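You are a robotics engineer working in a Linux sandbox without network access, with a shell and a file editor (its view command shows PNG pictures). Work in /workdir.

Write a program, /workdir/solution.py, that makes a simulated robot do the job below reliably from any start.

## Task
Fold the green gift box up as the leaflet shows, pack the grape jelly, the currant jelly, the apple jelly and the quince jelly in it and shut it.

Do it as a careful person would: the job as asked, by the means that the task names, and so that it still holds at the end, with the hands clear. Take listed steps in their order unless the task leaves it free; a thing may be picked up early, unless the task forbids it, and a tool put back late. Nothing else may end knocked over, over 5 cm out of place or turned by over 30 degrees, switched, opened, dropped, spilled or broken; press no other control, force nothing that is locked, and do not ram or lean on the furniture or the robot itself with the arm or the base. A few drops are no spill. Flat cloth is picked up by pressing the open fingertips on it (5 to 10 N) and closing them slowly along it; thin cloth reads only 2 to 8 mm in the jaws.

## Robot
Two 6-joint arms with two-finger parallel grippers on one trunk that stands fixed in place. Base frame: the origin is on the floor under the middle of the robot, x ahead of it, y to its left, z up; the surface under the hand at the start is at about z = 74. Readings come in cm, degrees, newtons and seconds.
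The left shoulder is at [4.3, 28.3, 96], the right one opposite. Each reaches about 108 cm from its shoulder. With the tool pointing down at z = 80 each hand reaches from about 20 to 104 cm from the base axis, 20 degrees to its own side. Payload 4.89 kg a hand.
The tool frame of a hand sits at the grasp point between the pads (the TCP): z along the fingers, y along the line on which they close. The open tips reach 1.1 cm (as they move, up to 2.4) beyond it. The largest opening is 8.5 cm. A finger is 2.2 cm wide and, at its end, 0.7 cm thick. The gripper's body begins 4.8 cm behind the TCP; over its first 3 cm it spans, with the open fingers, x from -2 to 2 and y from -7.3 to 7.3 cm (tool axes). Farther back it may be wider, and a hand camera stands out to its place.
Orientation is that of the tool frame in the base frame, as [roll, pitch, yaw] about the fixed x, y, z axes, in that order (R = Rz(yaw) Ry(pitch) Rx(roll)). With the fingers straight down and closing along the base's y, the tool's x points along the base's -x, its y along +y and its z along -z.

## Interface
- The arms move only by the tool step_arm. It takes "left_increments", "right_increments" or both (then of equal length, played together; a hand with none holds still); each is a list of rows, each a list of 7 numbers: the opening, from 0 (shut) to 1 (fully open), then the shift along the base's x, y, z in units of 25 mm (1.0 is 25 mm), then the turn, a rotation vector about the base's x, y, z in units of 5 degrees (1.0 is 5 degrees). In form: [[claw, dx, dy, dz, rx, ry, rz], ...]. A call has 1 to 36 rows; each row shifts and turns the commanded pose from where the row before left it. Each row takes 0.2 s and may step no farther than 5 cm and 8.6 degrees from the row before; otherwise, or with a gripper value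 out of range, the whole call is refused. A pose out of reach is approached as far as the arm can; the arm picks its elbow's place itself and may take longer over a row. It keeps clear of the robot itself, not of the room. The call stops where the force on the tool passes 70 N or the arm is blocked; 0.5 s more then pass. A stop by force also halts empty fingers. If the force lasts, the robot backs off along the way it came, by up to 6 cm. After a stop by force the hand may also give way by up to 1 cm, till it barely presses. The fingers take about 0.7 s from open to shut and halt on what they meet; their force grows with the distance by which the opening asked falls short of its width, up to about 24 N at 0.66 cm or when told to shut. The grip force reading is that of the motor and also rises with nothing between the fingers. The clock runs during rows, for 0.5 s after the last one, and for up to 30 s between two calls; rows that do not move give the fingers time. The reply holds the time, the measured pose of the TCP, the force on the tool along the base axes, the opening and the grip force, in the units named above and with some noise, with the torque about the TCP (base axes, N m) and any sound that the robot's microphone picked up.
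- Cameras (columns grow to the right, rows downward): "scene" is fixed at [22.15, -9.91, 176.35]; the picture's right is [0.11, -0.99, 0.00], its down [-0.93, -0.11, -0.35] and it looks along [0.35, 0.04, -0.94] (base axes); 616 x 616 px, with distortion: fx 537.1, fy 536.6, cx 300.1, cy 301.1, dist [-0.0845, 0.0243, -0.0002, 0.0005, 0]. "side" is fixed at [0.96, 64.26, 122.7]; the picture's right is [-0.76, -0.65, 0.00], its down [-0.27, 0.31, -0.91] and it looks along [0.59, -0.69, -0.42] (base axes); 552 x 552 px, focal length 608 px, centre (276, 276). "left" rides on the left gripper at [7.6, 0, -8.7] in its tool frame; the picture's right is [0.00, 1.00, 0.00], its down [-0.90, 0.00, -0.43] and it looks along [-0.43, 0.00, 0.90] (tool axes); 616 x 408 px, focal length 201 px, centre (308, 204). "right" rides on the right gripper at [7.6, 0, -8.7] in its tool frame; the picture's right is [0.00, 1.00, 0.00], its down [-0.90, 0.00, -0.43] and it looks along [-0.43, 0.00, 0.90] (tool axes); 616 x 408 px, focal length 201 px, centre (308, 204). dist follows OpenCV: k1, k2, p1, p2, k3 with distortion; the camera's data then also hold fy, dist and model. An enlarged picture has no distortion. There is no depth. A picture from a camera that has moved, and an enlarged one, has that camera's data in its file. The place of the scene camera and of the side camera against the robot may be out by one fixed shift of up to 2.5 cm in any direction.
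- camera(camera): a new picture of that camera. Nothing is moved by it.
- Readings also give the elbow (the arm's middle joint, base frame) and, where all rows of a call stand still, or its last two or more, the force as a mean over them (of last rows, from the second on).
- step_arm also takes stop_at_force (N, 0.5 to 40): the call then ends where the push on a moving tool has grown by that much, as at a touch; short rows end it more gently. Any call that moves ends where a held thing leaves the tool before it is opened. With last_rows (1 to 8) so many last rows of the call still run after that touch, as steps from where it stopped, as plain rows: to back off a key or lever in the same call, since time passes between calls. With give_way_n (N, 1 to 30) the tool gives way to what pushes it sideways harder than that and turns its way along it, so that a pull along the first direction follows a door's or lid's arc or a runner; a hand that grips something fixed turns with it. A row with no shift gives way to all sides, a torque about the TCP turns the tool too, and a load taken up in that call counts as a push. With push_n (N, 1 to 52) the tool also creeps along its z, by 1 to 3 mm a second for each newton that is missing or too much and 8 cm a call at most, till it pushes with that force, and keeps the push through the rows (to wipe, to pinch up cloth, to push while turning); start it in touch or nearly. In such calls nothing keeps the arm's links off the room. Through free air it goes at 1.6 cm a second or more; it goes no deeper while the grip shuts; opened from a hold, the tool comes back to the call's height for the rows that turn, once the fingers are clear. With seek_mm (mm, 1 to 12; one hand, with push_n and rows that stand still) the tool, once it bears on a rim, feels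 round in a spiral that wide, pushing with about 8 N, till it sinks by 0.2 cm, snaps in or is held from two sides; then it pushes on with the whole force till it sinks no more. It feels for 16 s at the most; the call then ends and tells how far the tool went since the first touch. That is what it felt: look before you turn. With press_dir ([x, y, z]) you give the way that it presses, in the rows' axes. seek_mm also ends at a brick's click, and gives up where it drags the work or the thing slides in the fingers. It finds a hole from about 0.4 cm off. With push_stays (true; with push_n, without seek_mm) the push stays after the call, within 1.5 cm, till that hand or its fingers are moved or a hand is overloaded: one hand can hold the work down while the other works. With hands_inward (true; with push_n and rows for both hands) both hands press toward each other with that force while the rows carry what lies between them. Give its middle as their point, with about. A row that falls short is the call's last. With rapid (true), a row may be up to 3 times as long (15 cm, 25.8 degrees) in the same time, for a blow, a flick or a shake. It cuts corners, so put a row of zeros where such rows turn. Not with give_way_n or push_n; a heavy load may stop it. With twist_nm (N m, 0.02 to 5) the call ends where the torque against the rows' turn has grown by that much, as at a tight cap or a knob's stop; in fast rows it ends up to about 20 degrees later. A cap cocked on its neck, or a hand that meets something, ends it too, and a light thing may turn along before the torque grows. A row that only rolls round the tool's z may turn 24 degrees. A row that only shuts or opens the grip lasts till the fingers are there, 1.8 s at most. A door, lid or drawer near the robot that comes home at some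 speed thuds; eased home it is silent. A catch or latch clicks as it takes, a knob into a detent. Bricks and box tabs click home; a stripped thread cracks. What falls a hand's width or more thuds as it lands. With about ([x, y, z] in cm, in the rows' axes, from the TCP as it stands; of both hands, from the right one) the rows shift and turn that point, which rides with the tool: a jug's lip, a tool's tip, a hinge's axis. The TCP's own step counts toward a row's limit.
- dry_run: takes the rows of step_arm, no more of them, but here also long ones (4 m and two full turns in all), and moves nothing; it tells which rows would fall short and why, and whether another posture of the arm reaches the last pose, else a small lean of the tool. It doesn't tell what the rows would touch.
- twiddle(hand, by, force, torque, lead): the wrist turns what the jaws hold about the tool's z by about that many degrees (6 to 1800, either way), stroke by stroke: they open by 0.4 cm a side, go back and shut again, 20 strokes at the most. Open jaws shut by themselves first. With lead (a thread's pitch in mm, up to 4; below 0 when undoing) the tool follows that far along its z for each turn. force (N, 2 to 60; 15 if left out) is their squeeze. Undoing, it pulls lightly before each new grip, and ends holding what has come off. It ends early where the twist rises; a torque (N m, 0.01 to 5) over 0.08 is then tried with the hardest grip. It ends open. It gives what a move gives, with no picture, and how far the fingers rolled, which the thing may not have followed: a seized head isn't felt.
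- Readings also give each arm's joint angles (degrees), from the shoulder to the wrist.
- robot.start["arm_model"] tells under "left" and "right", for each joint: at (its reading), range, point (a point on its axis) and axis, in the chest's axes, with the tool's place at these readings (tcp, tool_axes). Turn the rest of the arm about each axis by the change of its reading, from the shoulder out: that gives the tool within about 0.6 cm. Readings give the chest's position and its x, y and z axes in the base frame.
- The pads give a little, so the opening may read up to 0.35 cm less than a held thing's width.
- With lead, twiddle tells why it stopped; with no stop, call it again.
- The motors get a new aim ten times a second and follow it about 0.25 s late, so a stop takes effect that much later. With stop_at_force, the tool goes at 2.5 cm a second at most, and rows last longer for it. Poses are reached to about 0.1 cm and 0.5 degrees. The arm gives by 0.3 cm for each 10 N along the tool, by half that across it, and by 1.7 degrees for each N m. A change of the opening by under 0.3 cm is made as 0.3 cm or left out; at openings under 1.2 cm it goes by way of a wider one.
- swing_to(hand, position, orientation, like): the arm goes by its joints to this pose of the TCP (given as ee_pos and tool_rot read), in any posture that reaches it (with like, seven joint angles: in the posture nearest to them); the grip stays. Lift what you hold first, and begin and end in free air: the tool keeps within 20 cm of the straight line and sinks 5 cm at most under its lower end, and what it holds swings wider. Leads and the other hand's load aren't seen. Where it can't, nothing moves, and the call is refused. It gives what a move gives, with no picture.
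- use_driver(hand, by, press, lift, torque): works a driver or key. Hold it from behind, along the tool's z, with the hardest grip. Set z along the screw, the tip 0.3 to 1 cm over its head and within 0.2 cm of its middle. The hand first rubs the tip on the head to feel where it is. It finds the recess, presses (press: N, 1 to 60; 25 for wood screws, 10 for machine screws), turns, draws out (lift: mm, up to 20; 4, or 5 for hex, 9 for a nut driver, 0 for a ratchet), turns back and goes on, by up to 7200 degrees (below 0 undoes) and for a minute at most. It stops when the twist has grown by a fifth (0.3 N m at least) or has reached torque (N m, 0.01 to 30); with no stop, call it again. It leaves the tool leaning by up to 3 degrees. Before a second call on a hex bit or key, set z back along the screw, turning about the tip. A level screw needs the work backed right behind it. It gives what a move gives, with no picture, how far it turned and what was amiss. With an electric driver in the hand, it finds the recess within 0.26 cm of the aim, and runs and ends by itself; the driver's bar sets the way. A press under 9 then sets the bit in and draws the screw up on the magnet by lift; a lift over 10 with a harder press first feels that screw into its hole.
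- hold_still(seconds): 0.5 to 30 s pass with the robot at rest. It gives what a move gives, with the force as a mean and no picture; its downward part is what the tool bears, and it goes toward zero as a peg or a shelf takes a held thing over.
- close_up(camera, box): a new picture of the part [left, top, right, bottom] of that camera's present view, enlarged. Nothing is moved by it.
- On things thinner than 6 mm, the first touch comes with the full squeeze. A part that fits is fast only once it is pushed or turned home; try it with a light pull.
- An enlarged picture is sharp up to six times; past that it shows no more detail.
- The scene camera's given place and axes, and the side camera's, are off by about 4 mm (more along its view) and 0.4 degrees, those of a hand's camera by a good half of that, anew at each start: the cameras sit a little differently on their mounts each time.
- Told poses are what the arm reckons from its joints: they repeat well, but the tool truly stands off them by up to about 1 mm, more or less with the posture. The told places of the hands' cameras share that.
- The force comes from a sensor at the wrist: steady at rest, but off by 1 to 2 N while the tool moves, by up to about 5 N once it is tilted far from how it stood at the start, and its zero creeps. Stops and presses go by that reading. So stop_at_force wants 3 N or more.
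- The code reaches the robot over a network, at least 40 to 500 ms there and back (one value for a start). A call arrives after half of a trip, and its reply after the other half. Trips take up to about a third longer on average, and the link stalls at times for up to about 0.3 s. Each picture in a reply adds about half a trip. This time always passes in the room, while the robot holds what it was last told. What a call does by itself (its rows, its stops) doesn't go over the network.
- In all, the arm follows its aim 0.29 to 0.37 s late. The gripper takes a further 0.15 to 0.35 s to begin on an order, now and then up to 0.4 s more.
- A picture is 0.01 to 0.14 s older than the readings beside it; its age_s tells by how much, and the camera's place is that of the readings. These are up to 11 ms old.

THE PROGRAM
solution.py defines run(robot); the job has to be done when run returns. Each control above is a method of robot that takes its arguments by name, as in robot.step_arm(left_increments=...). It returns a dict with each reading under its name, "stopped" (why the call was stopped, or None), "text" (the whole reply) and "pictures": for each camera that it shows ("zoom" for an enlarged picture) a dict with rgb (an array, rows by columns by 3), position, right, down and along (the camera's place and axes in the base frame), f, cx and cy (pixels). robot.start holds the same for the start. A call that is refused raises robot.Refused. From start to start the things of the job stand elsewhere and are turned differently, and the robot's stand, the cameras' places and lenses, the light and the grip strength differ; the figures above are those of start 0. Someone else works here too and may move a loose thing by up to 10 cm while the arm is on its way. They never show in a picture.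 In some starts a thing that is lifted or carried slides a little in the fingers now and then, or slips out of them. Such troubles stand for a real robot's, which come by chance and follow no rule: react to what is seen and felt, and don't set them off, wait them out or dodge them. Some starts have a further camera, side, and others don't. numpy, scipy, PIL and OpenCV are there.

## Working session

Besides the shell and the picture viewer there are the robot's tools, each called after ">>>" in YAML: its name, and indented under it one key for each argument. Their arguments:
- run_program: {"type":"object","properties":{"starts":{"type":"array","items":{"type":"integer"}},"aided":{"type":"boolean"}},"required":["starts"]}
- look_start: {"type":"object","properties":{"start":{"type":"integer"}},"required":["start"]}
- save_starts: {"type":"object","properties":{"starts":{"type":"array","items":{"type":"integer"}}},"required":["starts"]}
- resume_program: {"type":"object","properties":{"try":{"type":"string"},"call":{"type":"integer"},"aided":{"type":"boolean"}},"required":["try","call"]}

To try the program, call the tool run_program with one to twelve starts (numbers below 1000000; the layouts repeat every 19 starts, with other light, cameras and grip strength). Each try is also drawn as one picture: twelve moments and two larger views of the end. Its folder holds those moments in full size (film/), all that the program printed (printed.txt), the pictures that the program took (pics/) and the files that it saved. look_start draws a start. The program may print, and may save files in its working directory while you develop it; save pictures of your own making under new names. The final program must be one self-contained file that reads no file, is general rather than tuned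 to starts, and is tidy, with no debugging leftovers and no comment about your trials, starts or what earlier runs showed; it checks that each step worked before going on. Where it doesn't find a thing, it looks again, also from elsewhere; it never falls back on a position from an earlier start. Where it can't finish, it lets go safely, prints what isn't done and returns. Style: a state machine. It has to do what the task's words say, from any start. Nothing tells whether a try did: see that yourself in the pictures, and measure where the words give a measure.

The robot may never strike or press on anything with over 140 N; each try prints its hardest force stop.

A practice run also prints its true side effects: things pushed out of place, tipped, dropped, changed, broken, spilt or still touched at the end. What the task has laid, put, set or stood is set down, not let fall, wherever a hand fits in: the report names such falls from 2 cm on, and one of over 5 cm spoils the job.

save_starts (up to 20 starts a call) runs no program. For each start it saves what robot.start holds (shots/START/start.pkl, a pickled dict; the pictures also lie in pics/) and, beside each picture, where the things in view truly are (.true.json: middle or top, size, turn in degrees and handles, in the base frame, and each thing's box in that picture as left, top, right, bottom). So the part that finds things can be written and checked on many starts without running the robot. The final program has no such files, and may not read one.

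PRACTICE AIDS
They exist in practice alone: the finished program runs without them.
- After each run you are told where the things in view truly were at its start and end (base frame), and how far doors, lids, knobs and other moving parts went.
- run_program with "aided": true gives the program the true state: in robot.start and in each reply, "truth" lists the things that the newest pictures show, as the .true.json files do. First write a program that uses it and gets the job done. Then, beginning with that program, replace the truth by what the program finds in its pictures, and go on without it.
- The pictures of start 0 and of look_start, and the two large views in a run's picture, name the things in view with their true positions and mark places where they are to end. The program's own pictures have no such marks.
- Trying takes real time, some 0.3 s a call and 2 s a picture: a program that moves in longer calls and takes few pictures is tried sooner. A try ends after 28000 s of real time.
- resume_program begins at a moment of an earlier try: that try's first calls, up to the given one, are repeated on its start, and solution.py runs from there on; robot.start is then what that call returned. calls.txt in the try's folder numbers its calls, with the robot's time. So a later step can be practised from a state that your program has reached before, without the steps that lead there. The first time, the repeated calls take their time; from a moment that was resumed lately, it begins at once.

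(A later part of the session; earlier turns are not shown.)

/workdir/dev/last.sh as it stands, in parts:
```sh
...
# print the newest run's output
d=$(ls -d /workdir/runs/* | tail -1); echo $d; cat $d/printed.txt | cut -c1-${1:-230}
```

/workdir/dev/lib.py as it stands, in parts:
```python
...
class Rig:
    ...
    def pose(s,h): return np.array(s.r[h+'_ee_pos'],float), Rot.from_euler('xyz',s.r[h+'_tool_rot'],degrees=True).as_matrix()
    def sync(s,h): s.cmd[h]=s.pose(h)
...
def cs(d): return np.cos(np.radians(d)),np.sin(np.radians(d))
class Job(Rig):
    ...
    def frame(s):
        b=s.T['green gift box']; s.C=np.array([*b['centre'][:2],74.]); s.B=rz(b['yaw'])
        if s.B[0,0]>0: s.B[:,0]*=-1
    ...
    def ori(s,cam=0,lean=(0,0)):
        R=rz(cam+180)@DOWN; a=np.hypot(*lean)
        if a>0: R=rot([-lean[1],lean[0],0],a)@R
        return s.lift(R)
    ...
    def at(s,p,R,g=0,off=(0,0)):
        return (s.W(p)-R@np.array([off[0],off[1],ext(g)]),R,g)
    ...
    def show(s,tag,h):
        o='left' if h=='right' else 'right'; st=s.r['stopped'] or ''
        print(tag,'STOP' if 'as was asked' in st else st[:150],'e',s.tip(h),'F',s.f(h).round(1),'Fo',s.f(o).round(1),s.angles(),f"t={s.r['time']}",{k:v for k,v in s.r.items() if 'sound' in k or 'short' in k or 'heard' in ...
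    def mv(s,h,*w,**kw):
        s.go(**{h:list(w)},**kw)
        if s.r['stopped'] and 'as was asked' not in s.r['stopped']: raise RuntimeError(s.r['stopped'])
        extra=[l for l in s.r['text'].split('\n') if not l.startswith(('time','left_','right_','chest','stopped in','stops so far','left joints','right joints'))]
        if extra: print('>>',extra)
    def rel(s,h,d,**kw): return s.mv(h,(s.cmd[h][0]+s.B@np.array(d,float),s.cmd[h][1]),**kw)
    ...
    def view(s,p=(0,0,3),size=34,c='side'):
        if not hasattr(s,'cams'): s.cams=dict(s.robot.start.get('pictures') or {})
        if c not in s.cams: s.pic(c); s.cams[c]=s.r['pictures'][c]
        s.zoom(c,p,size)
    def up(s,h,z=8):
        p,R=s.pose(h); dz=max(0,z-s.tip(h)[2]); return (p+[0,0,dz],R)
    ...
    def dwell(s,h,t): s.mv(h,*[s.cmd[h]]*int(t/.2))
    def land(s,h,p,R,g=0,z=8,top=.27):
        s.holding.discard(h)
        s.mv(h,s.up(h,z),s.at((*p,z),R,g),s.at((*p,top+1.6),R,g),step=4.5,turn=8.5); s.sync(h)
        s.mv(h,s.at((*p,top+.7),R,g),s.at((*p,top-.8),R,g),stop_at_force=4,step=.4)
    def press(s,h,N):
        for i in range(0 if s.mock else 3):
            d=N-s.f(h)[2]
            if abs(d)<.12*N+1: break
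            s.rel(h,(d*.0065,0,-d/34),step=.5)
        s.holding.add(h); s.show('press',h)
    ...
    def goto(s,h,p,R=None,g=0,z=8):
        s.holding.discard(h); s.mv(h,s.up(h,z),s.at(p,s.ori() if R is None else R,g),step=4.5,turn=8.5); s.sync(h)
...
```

```bash
cd /workdir
cat >> dev/lib.py <<'E'
    def pinch_side(s,h,y,cam):
        R=s.ori(cam); s.holding.discard(h)
        s.mv(h,s.up(h,8),s.at((9.3,y,8),R,.55),step=4.5,turn=8.5); s.sync(h)
        s.mv(h,s.at((9.3,y,1.9),R,.55),step=1.5)
        s.mv(h,s.at((8.65,y,1.9),R,0),step=.2); s.dwell(h,.8); s.show('pinch',h); print(s.r[h+'_width'])
    def front_up(s):
        F,L=s.F,s.L
        def P(th,d=1.5,x=4.7):
            ph=min(35,85-th); c,n=cs(th); E=np.array([-7.41-11*c-.135*n,.135+11*n-.135*c]); c,n=cs(ph)
            return s.at((x,*(E+d*np.array([n,-c])-1.1*np.array([c,n]))),s.ori(90,(0,-ph)))
        s.goto(F,(4.7,-21,8),s.ori(90,(0,-35)))
        s.pinch_side(L,3.5,90)
        s.rel(L,(0,0,4.5),step=1); s.holding.add(L); s.view(); s.show('lifted',L)
        p,R,_=P(13.5)
        s.mv(F,(p+s.B@[0,-2.5,3],R),(p+s.B@[0,-2.5,0.3],R),(p,R),step=1.5); s.show('under',F)
        s.rel(L,(0,0,-4.5),step=.7); s.show('down',L); s.press(L,15); s.view()
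        for part in ((16,20,24,28,32),(37,42,47,52,57),(62,67,72,76,80,84)):
            s.mv(F,*[P(a) for a in part]); s.show('up',F)
        s.view(); s.dwell(F,4)
        s.mv(F,*[P(a) for a in (75,65,55,45,38)]); s.show('back',F)
        s.holding.discard(L); s.mv(L,(*s.pose(L),.45),(*s.pose(L),.45),(*s.pose(L),.45)); s.mv(L,s.up(L,8)); s.view(); s.frame(); s.show('rest',F)
    def roll(s):
        F,L=s.F,s.L; R=s.ori(0); w0=4.5
        def G(yI,z,w): return s.at((0,yI-w/2,z),R,w/8.5)
        def P(th): c,n=cs(th); return G(-7.41-10.75*c-.135*n-1.3,.135+10.75*n-.135*c-1.8,w0)
        def Q(g,r=3.5):
            c,n=cs(min(g,90)); B=np.array([-7.41+.69*n,5.22+.69*c]); c,n=cs(g); N=np.array([-c,n]); C=B+r*np.array([n,c])+.135*N
            K=np.array([(0,0),(.65,0),(1.3,.6)]); y,z=C-K[np.argmin(K@N)]
            return G(y,z,w0 if g<=90 else min(w0,y+7.6))
        s.mv(F,s.up(F,9),P(35),step=4); s.sync(F)
        s.land(L,(0,3),s.ori(0,(0,30))); s.press(L,30)
        s.mv(F,*[P(a) for a in range(40,91,5)]); s.show('wall',F); s.view((0,-6,4),22)
        for part in (range(5,46,5),range(50,91,5),range(94,111,4),range(114,131,4),range(134,151,4),range(154,171,4)):
            s.mv(F,*[Q(a) for a in part]); s.view((0,-6,4),22); s.show(f'roll{part[-1]}',F)
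        s.mv(F,*[G(-7.06,1.7,0)]*5); s.view((0,-6,4),22); s.show('pinch',F); print(s.r[F+'_width'])
        s.mv(F,*[G(-7.06+1.5,1.7,3)]*5); s.view((0,-6,4),22); s.show('open',F)
E
cat > dev/e13.py <<'E'
def run(robot):
    g=Job(robot); F,L=g.F,g.L; g.quiet=('Rbe','Lbe')
    g.goto(L,(0,12,8),g.ori(0,(0,30)))
    if not g.mock:
        g.rel(F,(0,0,-.0)); g.press(F,20); g.rel(F,(0,6,0),step=1.5)
    g.goto(F,(0,-12,8),g.ori(0,(0,-30))); g.view(); g.frame()
    g.front_up(); g.roll()
E
cat dev/lib.py dev/e13.py > solution.py; python3 dev/mock.py 9 69 -9 180
```

```text
calls 29 time 69call 13: clear 0.3 ('cam', 'w3', 5, 6) reach err 0.0 front_up:192 < run:217
call 24: clear 0.8 ('knuck', 'knuck', 4, 5) reach err 0.0 roll:208 < run:217
call 25: clear 0.6 ('knuck', 'knuck', 3, 5) reach err 0.0 roll:208 < run:217
call 26: clear 0.6 ('knuck', 'knuck', 0, 5) reach err 0.0 roll:208 < run:217
call 27: clear 1.0 ('knuck', 'knuck', 0, 5) reach err 0.0 roll:208 < run:217
```

```bash
cd /workdir; python3 - <<'E'
s=open('/workdir/dev/lib.py').read()
s=s.replace("R=s.ori(cam); s.holding.discard(h)\n        s.mv(h,s.up(h,8),s.at((9.3","R=s.ori(cam,(0,15)); s.holding.discard(h)\n        s.mv(h,s.up(h,8),s.at((9.3")
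s=s.replace("ph=min(35,85-th)","ph=np.clip(85-th,8,35)").replace("s.land(L,(0,3),s.ori(0,(0,30))); s.press(L,30)","s.land(L,(0,5),s.ori(0,(0,33))); s.press(L,30)")
open('/workdir/dev/lib.py','w').write(s)
E
cat dev/lib.py dev/e13.py > solution.py; python3 dev/mock.py 9 69 -9 180
```

```text
calls 29 time 68
```

>>> resume_program:
  try: "016_start9"
  call: 70
  aided: true

```text
start 9: the program ran to its end; ended at 269 s after 51 calls; force stops 0; side effects: jelly box is still touched; jelly box front is still touched; jelly box inner is still touched; picture: runs/021_start9/film.png
truly, at the start (base frame, cm): green gift box middle [74.7, -4.5, 74.1], turned -177.0 degrees; grape jelly middle [65.4, 17.2, 76.0], turned 47.0 degrees; green gift box inside top [74.7, -4.7, 74.3], turned -177.0 degrees; currant jelly middle [86.6, -45.1, 76.0], turned -155.0 degrees; apple jelly middle [78.8, 20.2, 76.0], turned 85.0 degrees; quince jelly middle [82.4, -37.7, 76.0], turned 5.0 degrees; green gift box inner wall middle [74.0, 11.2, 74.1], turned to -0.0 degrees (shut 90.0, open 0.0); green gift box right front ear middle [63.1, 5.0, 74.1], turned to -0.0 degrees (shut 90.0, open 0.0); green gift box wall top middle [74.2, 8.3, 74.1], turned to -0.0 degrees (shut 90.0, open 0.0); green gift box lid flap middle [76.0, -32.9, 74.1], turned to 0.0 degrees (shut 90.0, open 0.0); green gift box front wall middle [74.3, 5.4, 74.1], turned to -0.0 degrees (shut 90.0, open 0.0); green gift box right lid wing middle [65.5, -24.7, 74.1], turned to 0.0 degrees (shut 90.0, open 0.0); green gift box lid middle [75.6, -23.9, 74.1], turned to 0.0 degrees (shut 90.0, open 0.0); yellow round brick middle [64.5, -60.7, 75.2], turned -86.0 degrees; green gift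 box right side middle [63.5, -5.0, 74.1], turned to -0.0 degrees (shut 90.0, open 0.0); green gift box left front ear middle [85.5, 6.0, 74.1], turned to -0.0 degrees (shut 90.0, open 0.0)
truly, at the end (base frame, cm): green gift box middle [69.4, -8.9, 74.1], turned -177.0 degrees; grape jelly middle [65.4, 17.3, 76.0], turned 48.0 degrees; green gift box inside top [69.4, -9.0, 74.3], turned -177.0 degrees; currant jelly middle [86.6, -45.1, 76.0], turned -155.0 degrees; apple jelly middle [78.8, 20.2, 76.0], turned 85.0 degrees; quince jelly middle [82.4, -37.7, 76.0], turned 5.0 degrees; green gift box wall top middle [69.0, -0.6, 79.4], turned to 61.9 degrees (shut 90.0, open 0.0); green gift box inner wall middle [69.1, -3.3, 80.1], turned to 29.5 degrees (shut 90.0, open 0.0); green gift box front wall middle [69.0, -0.9, 76.7], turned to 77.5 degrees (shut 90.0, open 0.0); green gift box back wall middle [69.9, -18.8, 74.1], turned to 0.0 degrees (shut 90.0, open 0.0); green gift box left front ear middle [75.4, -2.2, 77.2], turned to 103.5 degrees (shut 90.0, open 0.0); green gift box left back ear middle [76.2, -16.1, 77.2], turned to 79.8 degrees (shut 90.0, open 0.0); green gift box right back ear middle [63.3, -16.8, 77.2], turned to 78.9 degrees (shut 90.0, open 0.0); green gift box right front ear middle [62.7, -2.7, 77.2], turned to 102.3 degrees (shut 90.0, open 0.0); green gift box left side middle [78.5, -8.4, 76.7], turned to 78.0 degrees (shut 90.0, open 0.0); green gift box right side middle [60.2, -9.3, 76.7], turned to 78.4 degrees (shut 90.0, open 0.0)
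truly, parts that move: green gift box inner wall turns from 90 (shut) to 0 (open) degrees: -0 at the start, -0 to 29.5 on the way, 29.5 at the end; green gift box right front ear turns from 90 (shut) to 0 (open) degrees: -0 at the start, -0 to 117 on the way, 102.3 at the end; green gift box wall top turns from 90 (shut) to 0 (open) degrees: -0 at the start, -0 to 63.7 on the way, 61.9 at the end; green gift box lid flap turns from 90 (shut) to 0 (open) degrees: 0 at the start, 0 to 0 on the way, 0 at the end; green gift box front wall turns from 90 (shut) to 0 (open) degrees: -0 at the start, -0 to 96.1 on the way, 77.5 at the end; green gift box right lid wing turns from 90 (shut) to 0 (open) degrees: 0 at the start, 0 to 0 on the way, 0 at the end; green gift box lid turns from 90 (shut) to 0 (open) degrees: 0 at the start, 0 to 0 on the way, -0 at the end; green gift box right side turns from 90 (shut) to 0 (open) degrees: -0 at the start, -0 to 89.4 on the way, 78.4 at the end
wt=4 iw=4 | [69.4, -8.9, 74.3] -177.0 t1 t=205.7 
press  e [8.73 3.47 1.82] F [ 1.5  0.2 13.5] Fo [ 1.2 -2.  -0.6] Rs=89 Ls?=74 Rfe=79 Lfe=79 fw=9 wt=5 iw=4 | [69.3, -8.8, 74.2] -177.0 t0 t=207.9 
up  e [  4.71 -16.86   3.99] F [ 0.5 -2.2 -2.1] Fo [ 3.3  0.6 13.3] Rs=89 Ls?=74 Rfe=80 Lfe=79 fw=21 wt=11 iw=9 | [69.4, -8.9, 74.2] -177.0 t0 t=210.1 
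up  e [  4.74 -13.82   7.52] F [ 0.3 -1.7 -1.2] Fo [ 2.3  1.  14.1] Rs=89 Ls?=74 Rfe=86 Lfe=79 fw=49 wt=9 iw=8 | [69.4, -8.9, 74.2] -177.0 t0 t=212.0 
up  e [ 4.74 -9.58  9.47] F [-0.1 -2.3  0.4] Fo [ 1.3  0.7 12.5] Rs=89 Ls?=74 Rfe=89 Lfe=85 fw=78 wt=8 iw=7 | [69.4, -8.9, 74.2] -177.0 t0 t=214.1 
back  e [  4.71 -16.23   4.98] F [ 0.2 -0.6  0.5] Fo [ 2.3  1.3 12.6] Rs=89 Ls?=74 Rfe=86 Lfe=79 fw=42 wt=1 iw=1 | [69.4, -8.9, 74.1] -177.0 t0 t=221.6 
rest  e [  4.7  -16.32   4.96] F [ 0.3 -0.5  0.4] Fo [ 1.2 -0.2 -0.2] Rs=78 Ls?=74 Rfe=79 Lfe=79 fw=42 wt=1 iw=1 | [69.4, -8.9, 74.2] -177.0 t0 t=224.6 
press  e [0.   5.04 0.34] F [ 1.8  0.  29.1] Fo [ 0.3 -0.   1.3] Rs=78 Ls=73 Rfe=79 Lfe?=79 fw=42 wt=1 iw=1 | [69.4, -8.8, 74.1] -177.0 t0 t=238.2 
wall  e [ -0.11 -11.1    9.11] F [ 0.8 -1.5 -0.4] Fo [ 1.5  0.3 29.1] Rs=76 Ls=73 Rfe=88 Lfe=88 fw=86 wt=5 iw=4 | [69.4, -8.9, 74.1] -177.0 t0 t=242.3 
roll45  e [-0.06 -8.02  7.81] F [-0.5 -3.1  4.7] Fo [ 1.5  0.4 29.1] Rs=74 Ls=73 Rfe=112 Lfe=108 fw=95 wt=18 iw=13 | [69.4, -8.9, 74.1] -177.0 t0 t=245.3 
roll90  e [-0.13 -5.98  5.65] F [-0.9 -0.2  6.1] Fo [ 1.5  0.3 29. ] Rs=73 Ls=73 Rfe=112 Lfe=112 fw=96 wt=43 iw=11 | [69.4, -8.9, 74.1] -177.0 t0 t=248.8 
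roll110  e [-0.1  -5.44  4.52] F [ 2.1 -4.3  7.4] Fo [ 1.7  0.5 28.8] Rs=73 Ls=73 Rfe=117 Lfe=116 fw=96 wt=47 iw=10 | [69.4, -8.9, 74.1] -177.0 t0 t=251.7 
roll130  e [-0.16 -5.6   4.21] F [ 3.  -1.1 20.3] Fo [ 1.1  0.1 27.7] Rs=73 Ls=72 Rfe=117 Lfe=118 fw=96 wt=48 iw=12 | [69.4, -8.9, 74.1] -177.0 t0 t=253.9 
roll150  e [-0.17 -6.02  3.67] F [ 3.4 -0.7 23.8] Fo [ 0.9  0.3 28. ] Rs=75 Ls=74 Rfe=112 Lfe=113 fw=89 wt=58 iw=15 | [69.4, -8.9, 74.1] -177.0 t0 t=256.1 
roll170  e [-0.18 -6.48  3.18] F [ 3.1  2.5 22.1] Fo [ 1.   0.6 28.2] Rs=77 Ls=76 Rfe=108 Lfe=109 fw=83 wt=64 iw=20 | [69.4, -8.9, 74.1] -177.0 t0 t=258.4 
pinch  e [-0.18 -6.74  3.07] F [ 3.3  1.1 22.6] Fo [ 0.5  0.7 27.8] Rs=78 Ls=77 Rfe=105 Lfe=106 fw=80 wt=64 iw=24 | [69.4, -8.9, 74.1] -177.0 t0 t=260.6 
4.76
open  e [-0.19 -6.97  2.95] F [ 4.3 -1.5 20.7] Fo [ 0.7  0.4 28.1] Rs=78 Ls=78 Rfe=102 Lfe=104 fw=78 wt=62 iw=30 | [69.4, -8.9, 74.1] -177.0 t0 t=268.4
```

```bash
cd /workdir; cat > dev/sheet.py <<'E'
import sys,glob,cv2,numpy as np
d=sorted(glob.glob('/workdir/runs/*'))[-1] if len(sys.argv)<2 or sys.argv[1]=='-' else glob.glob(f'/workdir/runs/{sys.argv[1]}*')[0]
fs=sorted(glob.glob(d+'/pics/'+(sys.argv[2] if len(sys.argv)>2 else '*zoom')+'.png'))
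if len(sys.argv)>3: fs=eval('fs['+sys.argv[3]+']')
n=int(sys.argv[4]) if len(sys.argv)>4 else 4; w=1400//n; ims=[]
for f in fs:
    im=cv2.imread(f); im=cv2.resize(im,(w,int(w*im.shape[0]/im.shape[1])),interpolation=cv2.INTER_AREA); cv2.putText(im,f.split('/')[-1][:-4],(3,14),0,.5,(0,255,255),1); ims.append(im)
H=max(i.shape[0] for i in ims); ims=[np.pad(i,((0,H-i.shape[0]),(0,0),(0,0))) for i in ims]
while len(ims)%n: ims.append(ims[0]*0)
cv2.imwrite('/workdir/dev/o.png',np.vstack([np.hstack(ims[i:i+n]) for i in range(0,len(ims),n)]))
E
python3 dev/sheet.py - '*zoom' '[0]' 2>/dev/null; python3 dev/sheet.py - '*zoom' '5:11' 3; head -6 runs/021_start9/printed.txt | cut -c1-200; tail -22 runs/021_start9/calls.txt | head -8
```

```text
press  e [-0.04 -1.95  0.35] F [ 2.3 -1.4 18.4] Fo [2.3 0.  0.1] Rs=73 Ls=74 Rfe=79 Lfe=79 | [69.1, -3.2, 74.1] -178.0 t0 t=180.7 
pinch  e [8.74 3.54 1.93] F [ 1.5 -0.1 -0.1] Fo [ 0.5 -1.1 -0.4] Rs=89 Ls?=74 Rfe=79 Lfe?=79 | [69.3, -8.9, 74.2] -177.0 t0 t=198.9 
0.28
lifted  e [8.72 3.57 6.46] F [ 0.9  0.1 -0.9] Fo [ 0.5 -1.  -0.5] Rs=77 Ls?=74 Rfe=79 Lfe?=79 | [69.1, -8.9, 76.9] -177.0 t13 t=200.8 
under  e [  4.7  -18.11   0.7 ] F [ 1.2 -1.3 -0.5] Fo [ 1.4 -0.4 -0.8] Rs=77 Ls?=74 Rfe=79 Lfe=79 | [69.1, -8.9, 76.9] -177.0 t13 t=203.4 
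down  e [8.71 3.48 1.98] F [ 1.4  1.3 -0.2] Fo [ 1.1 -2.9 -0.6] Rs=89 Ls?=74 Rfe=79 Lfe=79 fw=8 wt=4 iw=4 | [69.4, -8.9, 74.3] -177.0 t1 t=205.7 
100 234.8 s step_arm
101 236.1 s step_arm
102 237.2 s step_arm
103 238.2 s step_arm
104 242.3 s step_arm
105 242.5 s close_up
106 245.3 s step_arm
107 245.7 s close_up
```

View /workdir/dev/o.png

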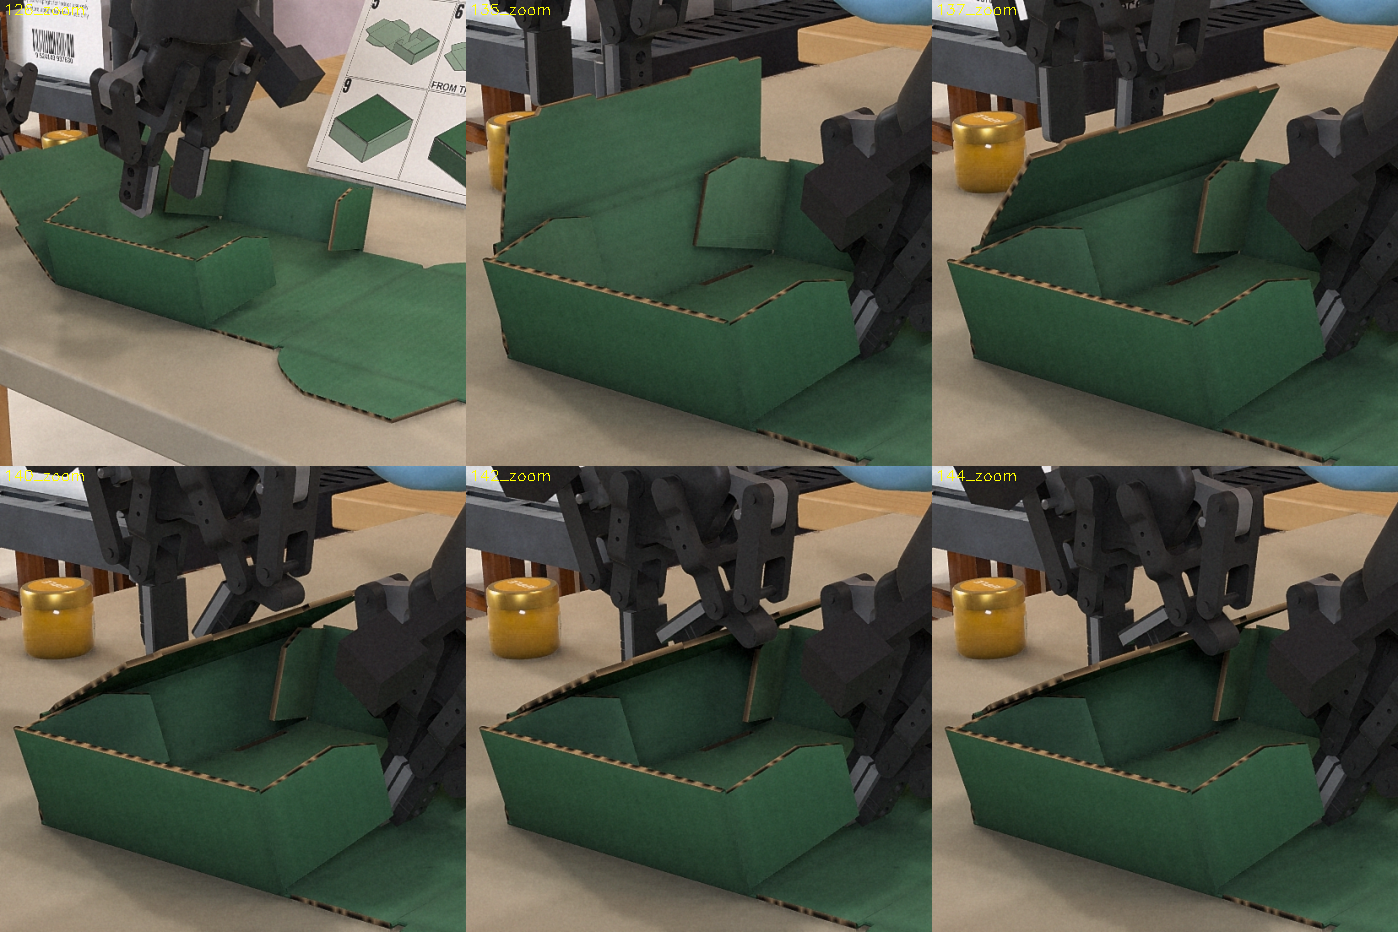

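```bash
cd /workdir
for r in 011 012; do echo == $r; cut -c1-190 runs/${r}_start9/printed.txt | tail -22; done
```

```text
== 011
start None e [12.99 -3.42  3.42] F [-0.5  0.1  1.1] rad 0.8 tan -0.9 ang 65.5 [75.1, -4.6, 74.1] t=43.4
up None e [ 7.36 -3.44  3.06] F [ 2.7  0.5 -0.1] rad -1.9 tan 2.0 ang 130.6 [75.2, -4.6, 74.1] t=45.5
back None e [12.97 -3.47  3.42] F [-0.7  0.3 -0.1] rad -0.3 tan -0.6 ang 69.0 [75.2, -4.6, 74.1] t=47.4
up None e [ 7.3  -3.46  3.04] F [ 2.5 -0.8  1.1] rad -0.8 tan 2.6 ang 131.3 [75.2, -4.6, 74.1] t=49.5
dwell None e [ 7.28 -3.45  3.05] F [ 1.  -1.   1.4] rad 0.4 tan 1.6 ang 131.0 [75.2, -4.6, 74.1] t=60.2
back None e [12.92 -3.44  3.42] F [-0.9  0.1  1.1] rad 0.9 tan -1.1 ang 77.7 [75.2, -4.6, 74.1] t=62.1
up None e [ 6.74 -3.44  2.4 ] F [15.3 -2.8 11.2] rad -5.6 tan 18.1 ang 143.3 [75.2, -4.6, 74.1] t=64.2
back None e [12.93 -3.51  3.36] F [-0.2 -0.4  0.6] rad 0.6 tan -0.3 ang 80.6 [75.2, -4.6, 74.1] t=66.1
up None e [ 6.46 -3.51  2.08] F [20.  -4.8 22.3] rad -6.0 tan 29.3 ang 149.7 [75.3, -4.6, 74.1] t=68.2
back None e [12.92 -3.47  3.35] F [-1.1 -0.   0.6] rad 0.5 tan -1.2 ang 84.0 [75.3, -4.6, 74.1] t=70.1
up None e [ 6.14 -3.5   1.39] F [17.8 -5.3 25. ] rad -8.9 tan 29.4 ang 161.4 [75.3, -4.6, 74.1] t=72.2
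back None e [12.94 -3.47  3.32] F [-0.8 -0.5 -0.3] rad -0.3 tan -0.8 ang 88.1 [75.3, -4.6, 74.1] t=74.1
up None e [ 6.09 -3.47  1.38] F [18.8 -5.9 25.7] rad -9.7 tan 30.3 ang 161.6 [75.3, -4.6, 74.1] t=76.2
dwell None e [ 6.05 -3.44  1.38] F [17.9 -5.  25.4] rad -8.9 tan 29.7 ang 161.6 [75.3, -4.6, 74.1] t=81.9
back None e [12.91 -3.5   3.41] F [-0.9 -1.1  0.1] rad 0.2 tan -0.8 ang 95.8 [75.3, -4.6, 74.1] t=83.8
wait None e [12.91 -3.51  3.41] F [-1.  -1.2  0.3] rad 0.4 tan -0.9 ang 95.8 [75.3, -4.6, 74.1] t=89.5
== 012
start None e [12.99 -3.42  3.42] F [-0.5  0.1  1.1] rad 0.8 tan -0.9 ang 65.5 [75.1, -4.6, 74.1] t=43.4
up None e [ 7.3  -3.45  3.01] F [2.9 0.8 0.5] rad -1.6 tan 2.5 ang 131.8 [75.2, -4.6, 74.1] t=45.5
dwell None e [ 7.23 -3.44  3.03] F [1.  0.7 1.4] rad 0.4 tan 1.7 ang 131.8 [75.2, -4.6, 74.1] t=61.2
back None e [13.   -3.48  3.41] F [-0.7 -0.1  0.4] rad 0.2 tan -0.8 ang 78.3 [75.2, -4.6, 74.1] t=63.1
up None e [ 7.27 -3.45  3.02] F [2.6 0.2 0.3] rad -1.5 tan 2.2 ang 131.6 [75.2, -4.6, 74.1] t=65.2
dwell None e [ 7.26 -3.44  3.07] F [1.1 0.5 1.3] rad 0.2 tan 1.7 ang 130.7 [75.3, -4.6, 74.1] t=80.9
back None e [12.99 -3.48  3.39] F [-1.  -0.2  1. ] rad 0.8 tan -1.2 ang 78.3 [75.3, -4.6, 74.1] t=82.8
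up None e [ 7.26 -3.45  3.04] F [ 2.3 -0.   1.1] rad -0.7 tan 2.5 ang 131.0 [75.3, -4.6, 74.1] t=84.9
dwell None e [ 7.24 -3.44  3.05] F [0.7 0.3 1.7] rad 0.8 tan 1.7 ang 130.8 [75.3, -4.6, 74.1] t=100.6
back None e [12.96 -3.49  3.41] F [-0.4 -0.2  0. ] rad -0.1 tan -0.4 ang 78.3 [75.3, -4.6, 74.1] t=102.5
up None e [ 7.3  -3.46  3.02] F [ 3.  -0.2  1.5] rad -0.8 tan 3.3 ang 130.2 [75.3, -4.6, 74.1] t=104.6
dwell None e [ 7.28 -3.45  3.04] F [ 1.7 -0.2  2.3] rad 0.7 tan 2.8 ang 129.7 [75.4, -4.6, 74.1] t=135.3
back None e [12.92 -3.5   3.42] F [-0.7 -0.7  0.6] rad 0.4 tan -0.8 ang 78.3 [75.4, -4.6, 74.1] t=137.2
wait None e [12.93 -3.51  3.41] F [-0.6 -0.8  0.7] rad 0.6 tan -0.8 ang 78.3 [75.4, -4.6, 74.1] t=157.9
```

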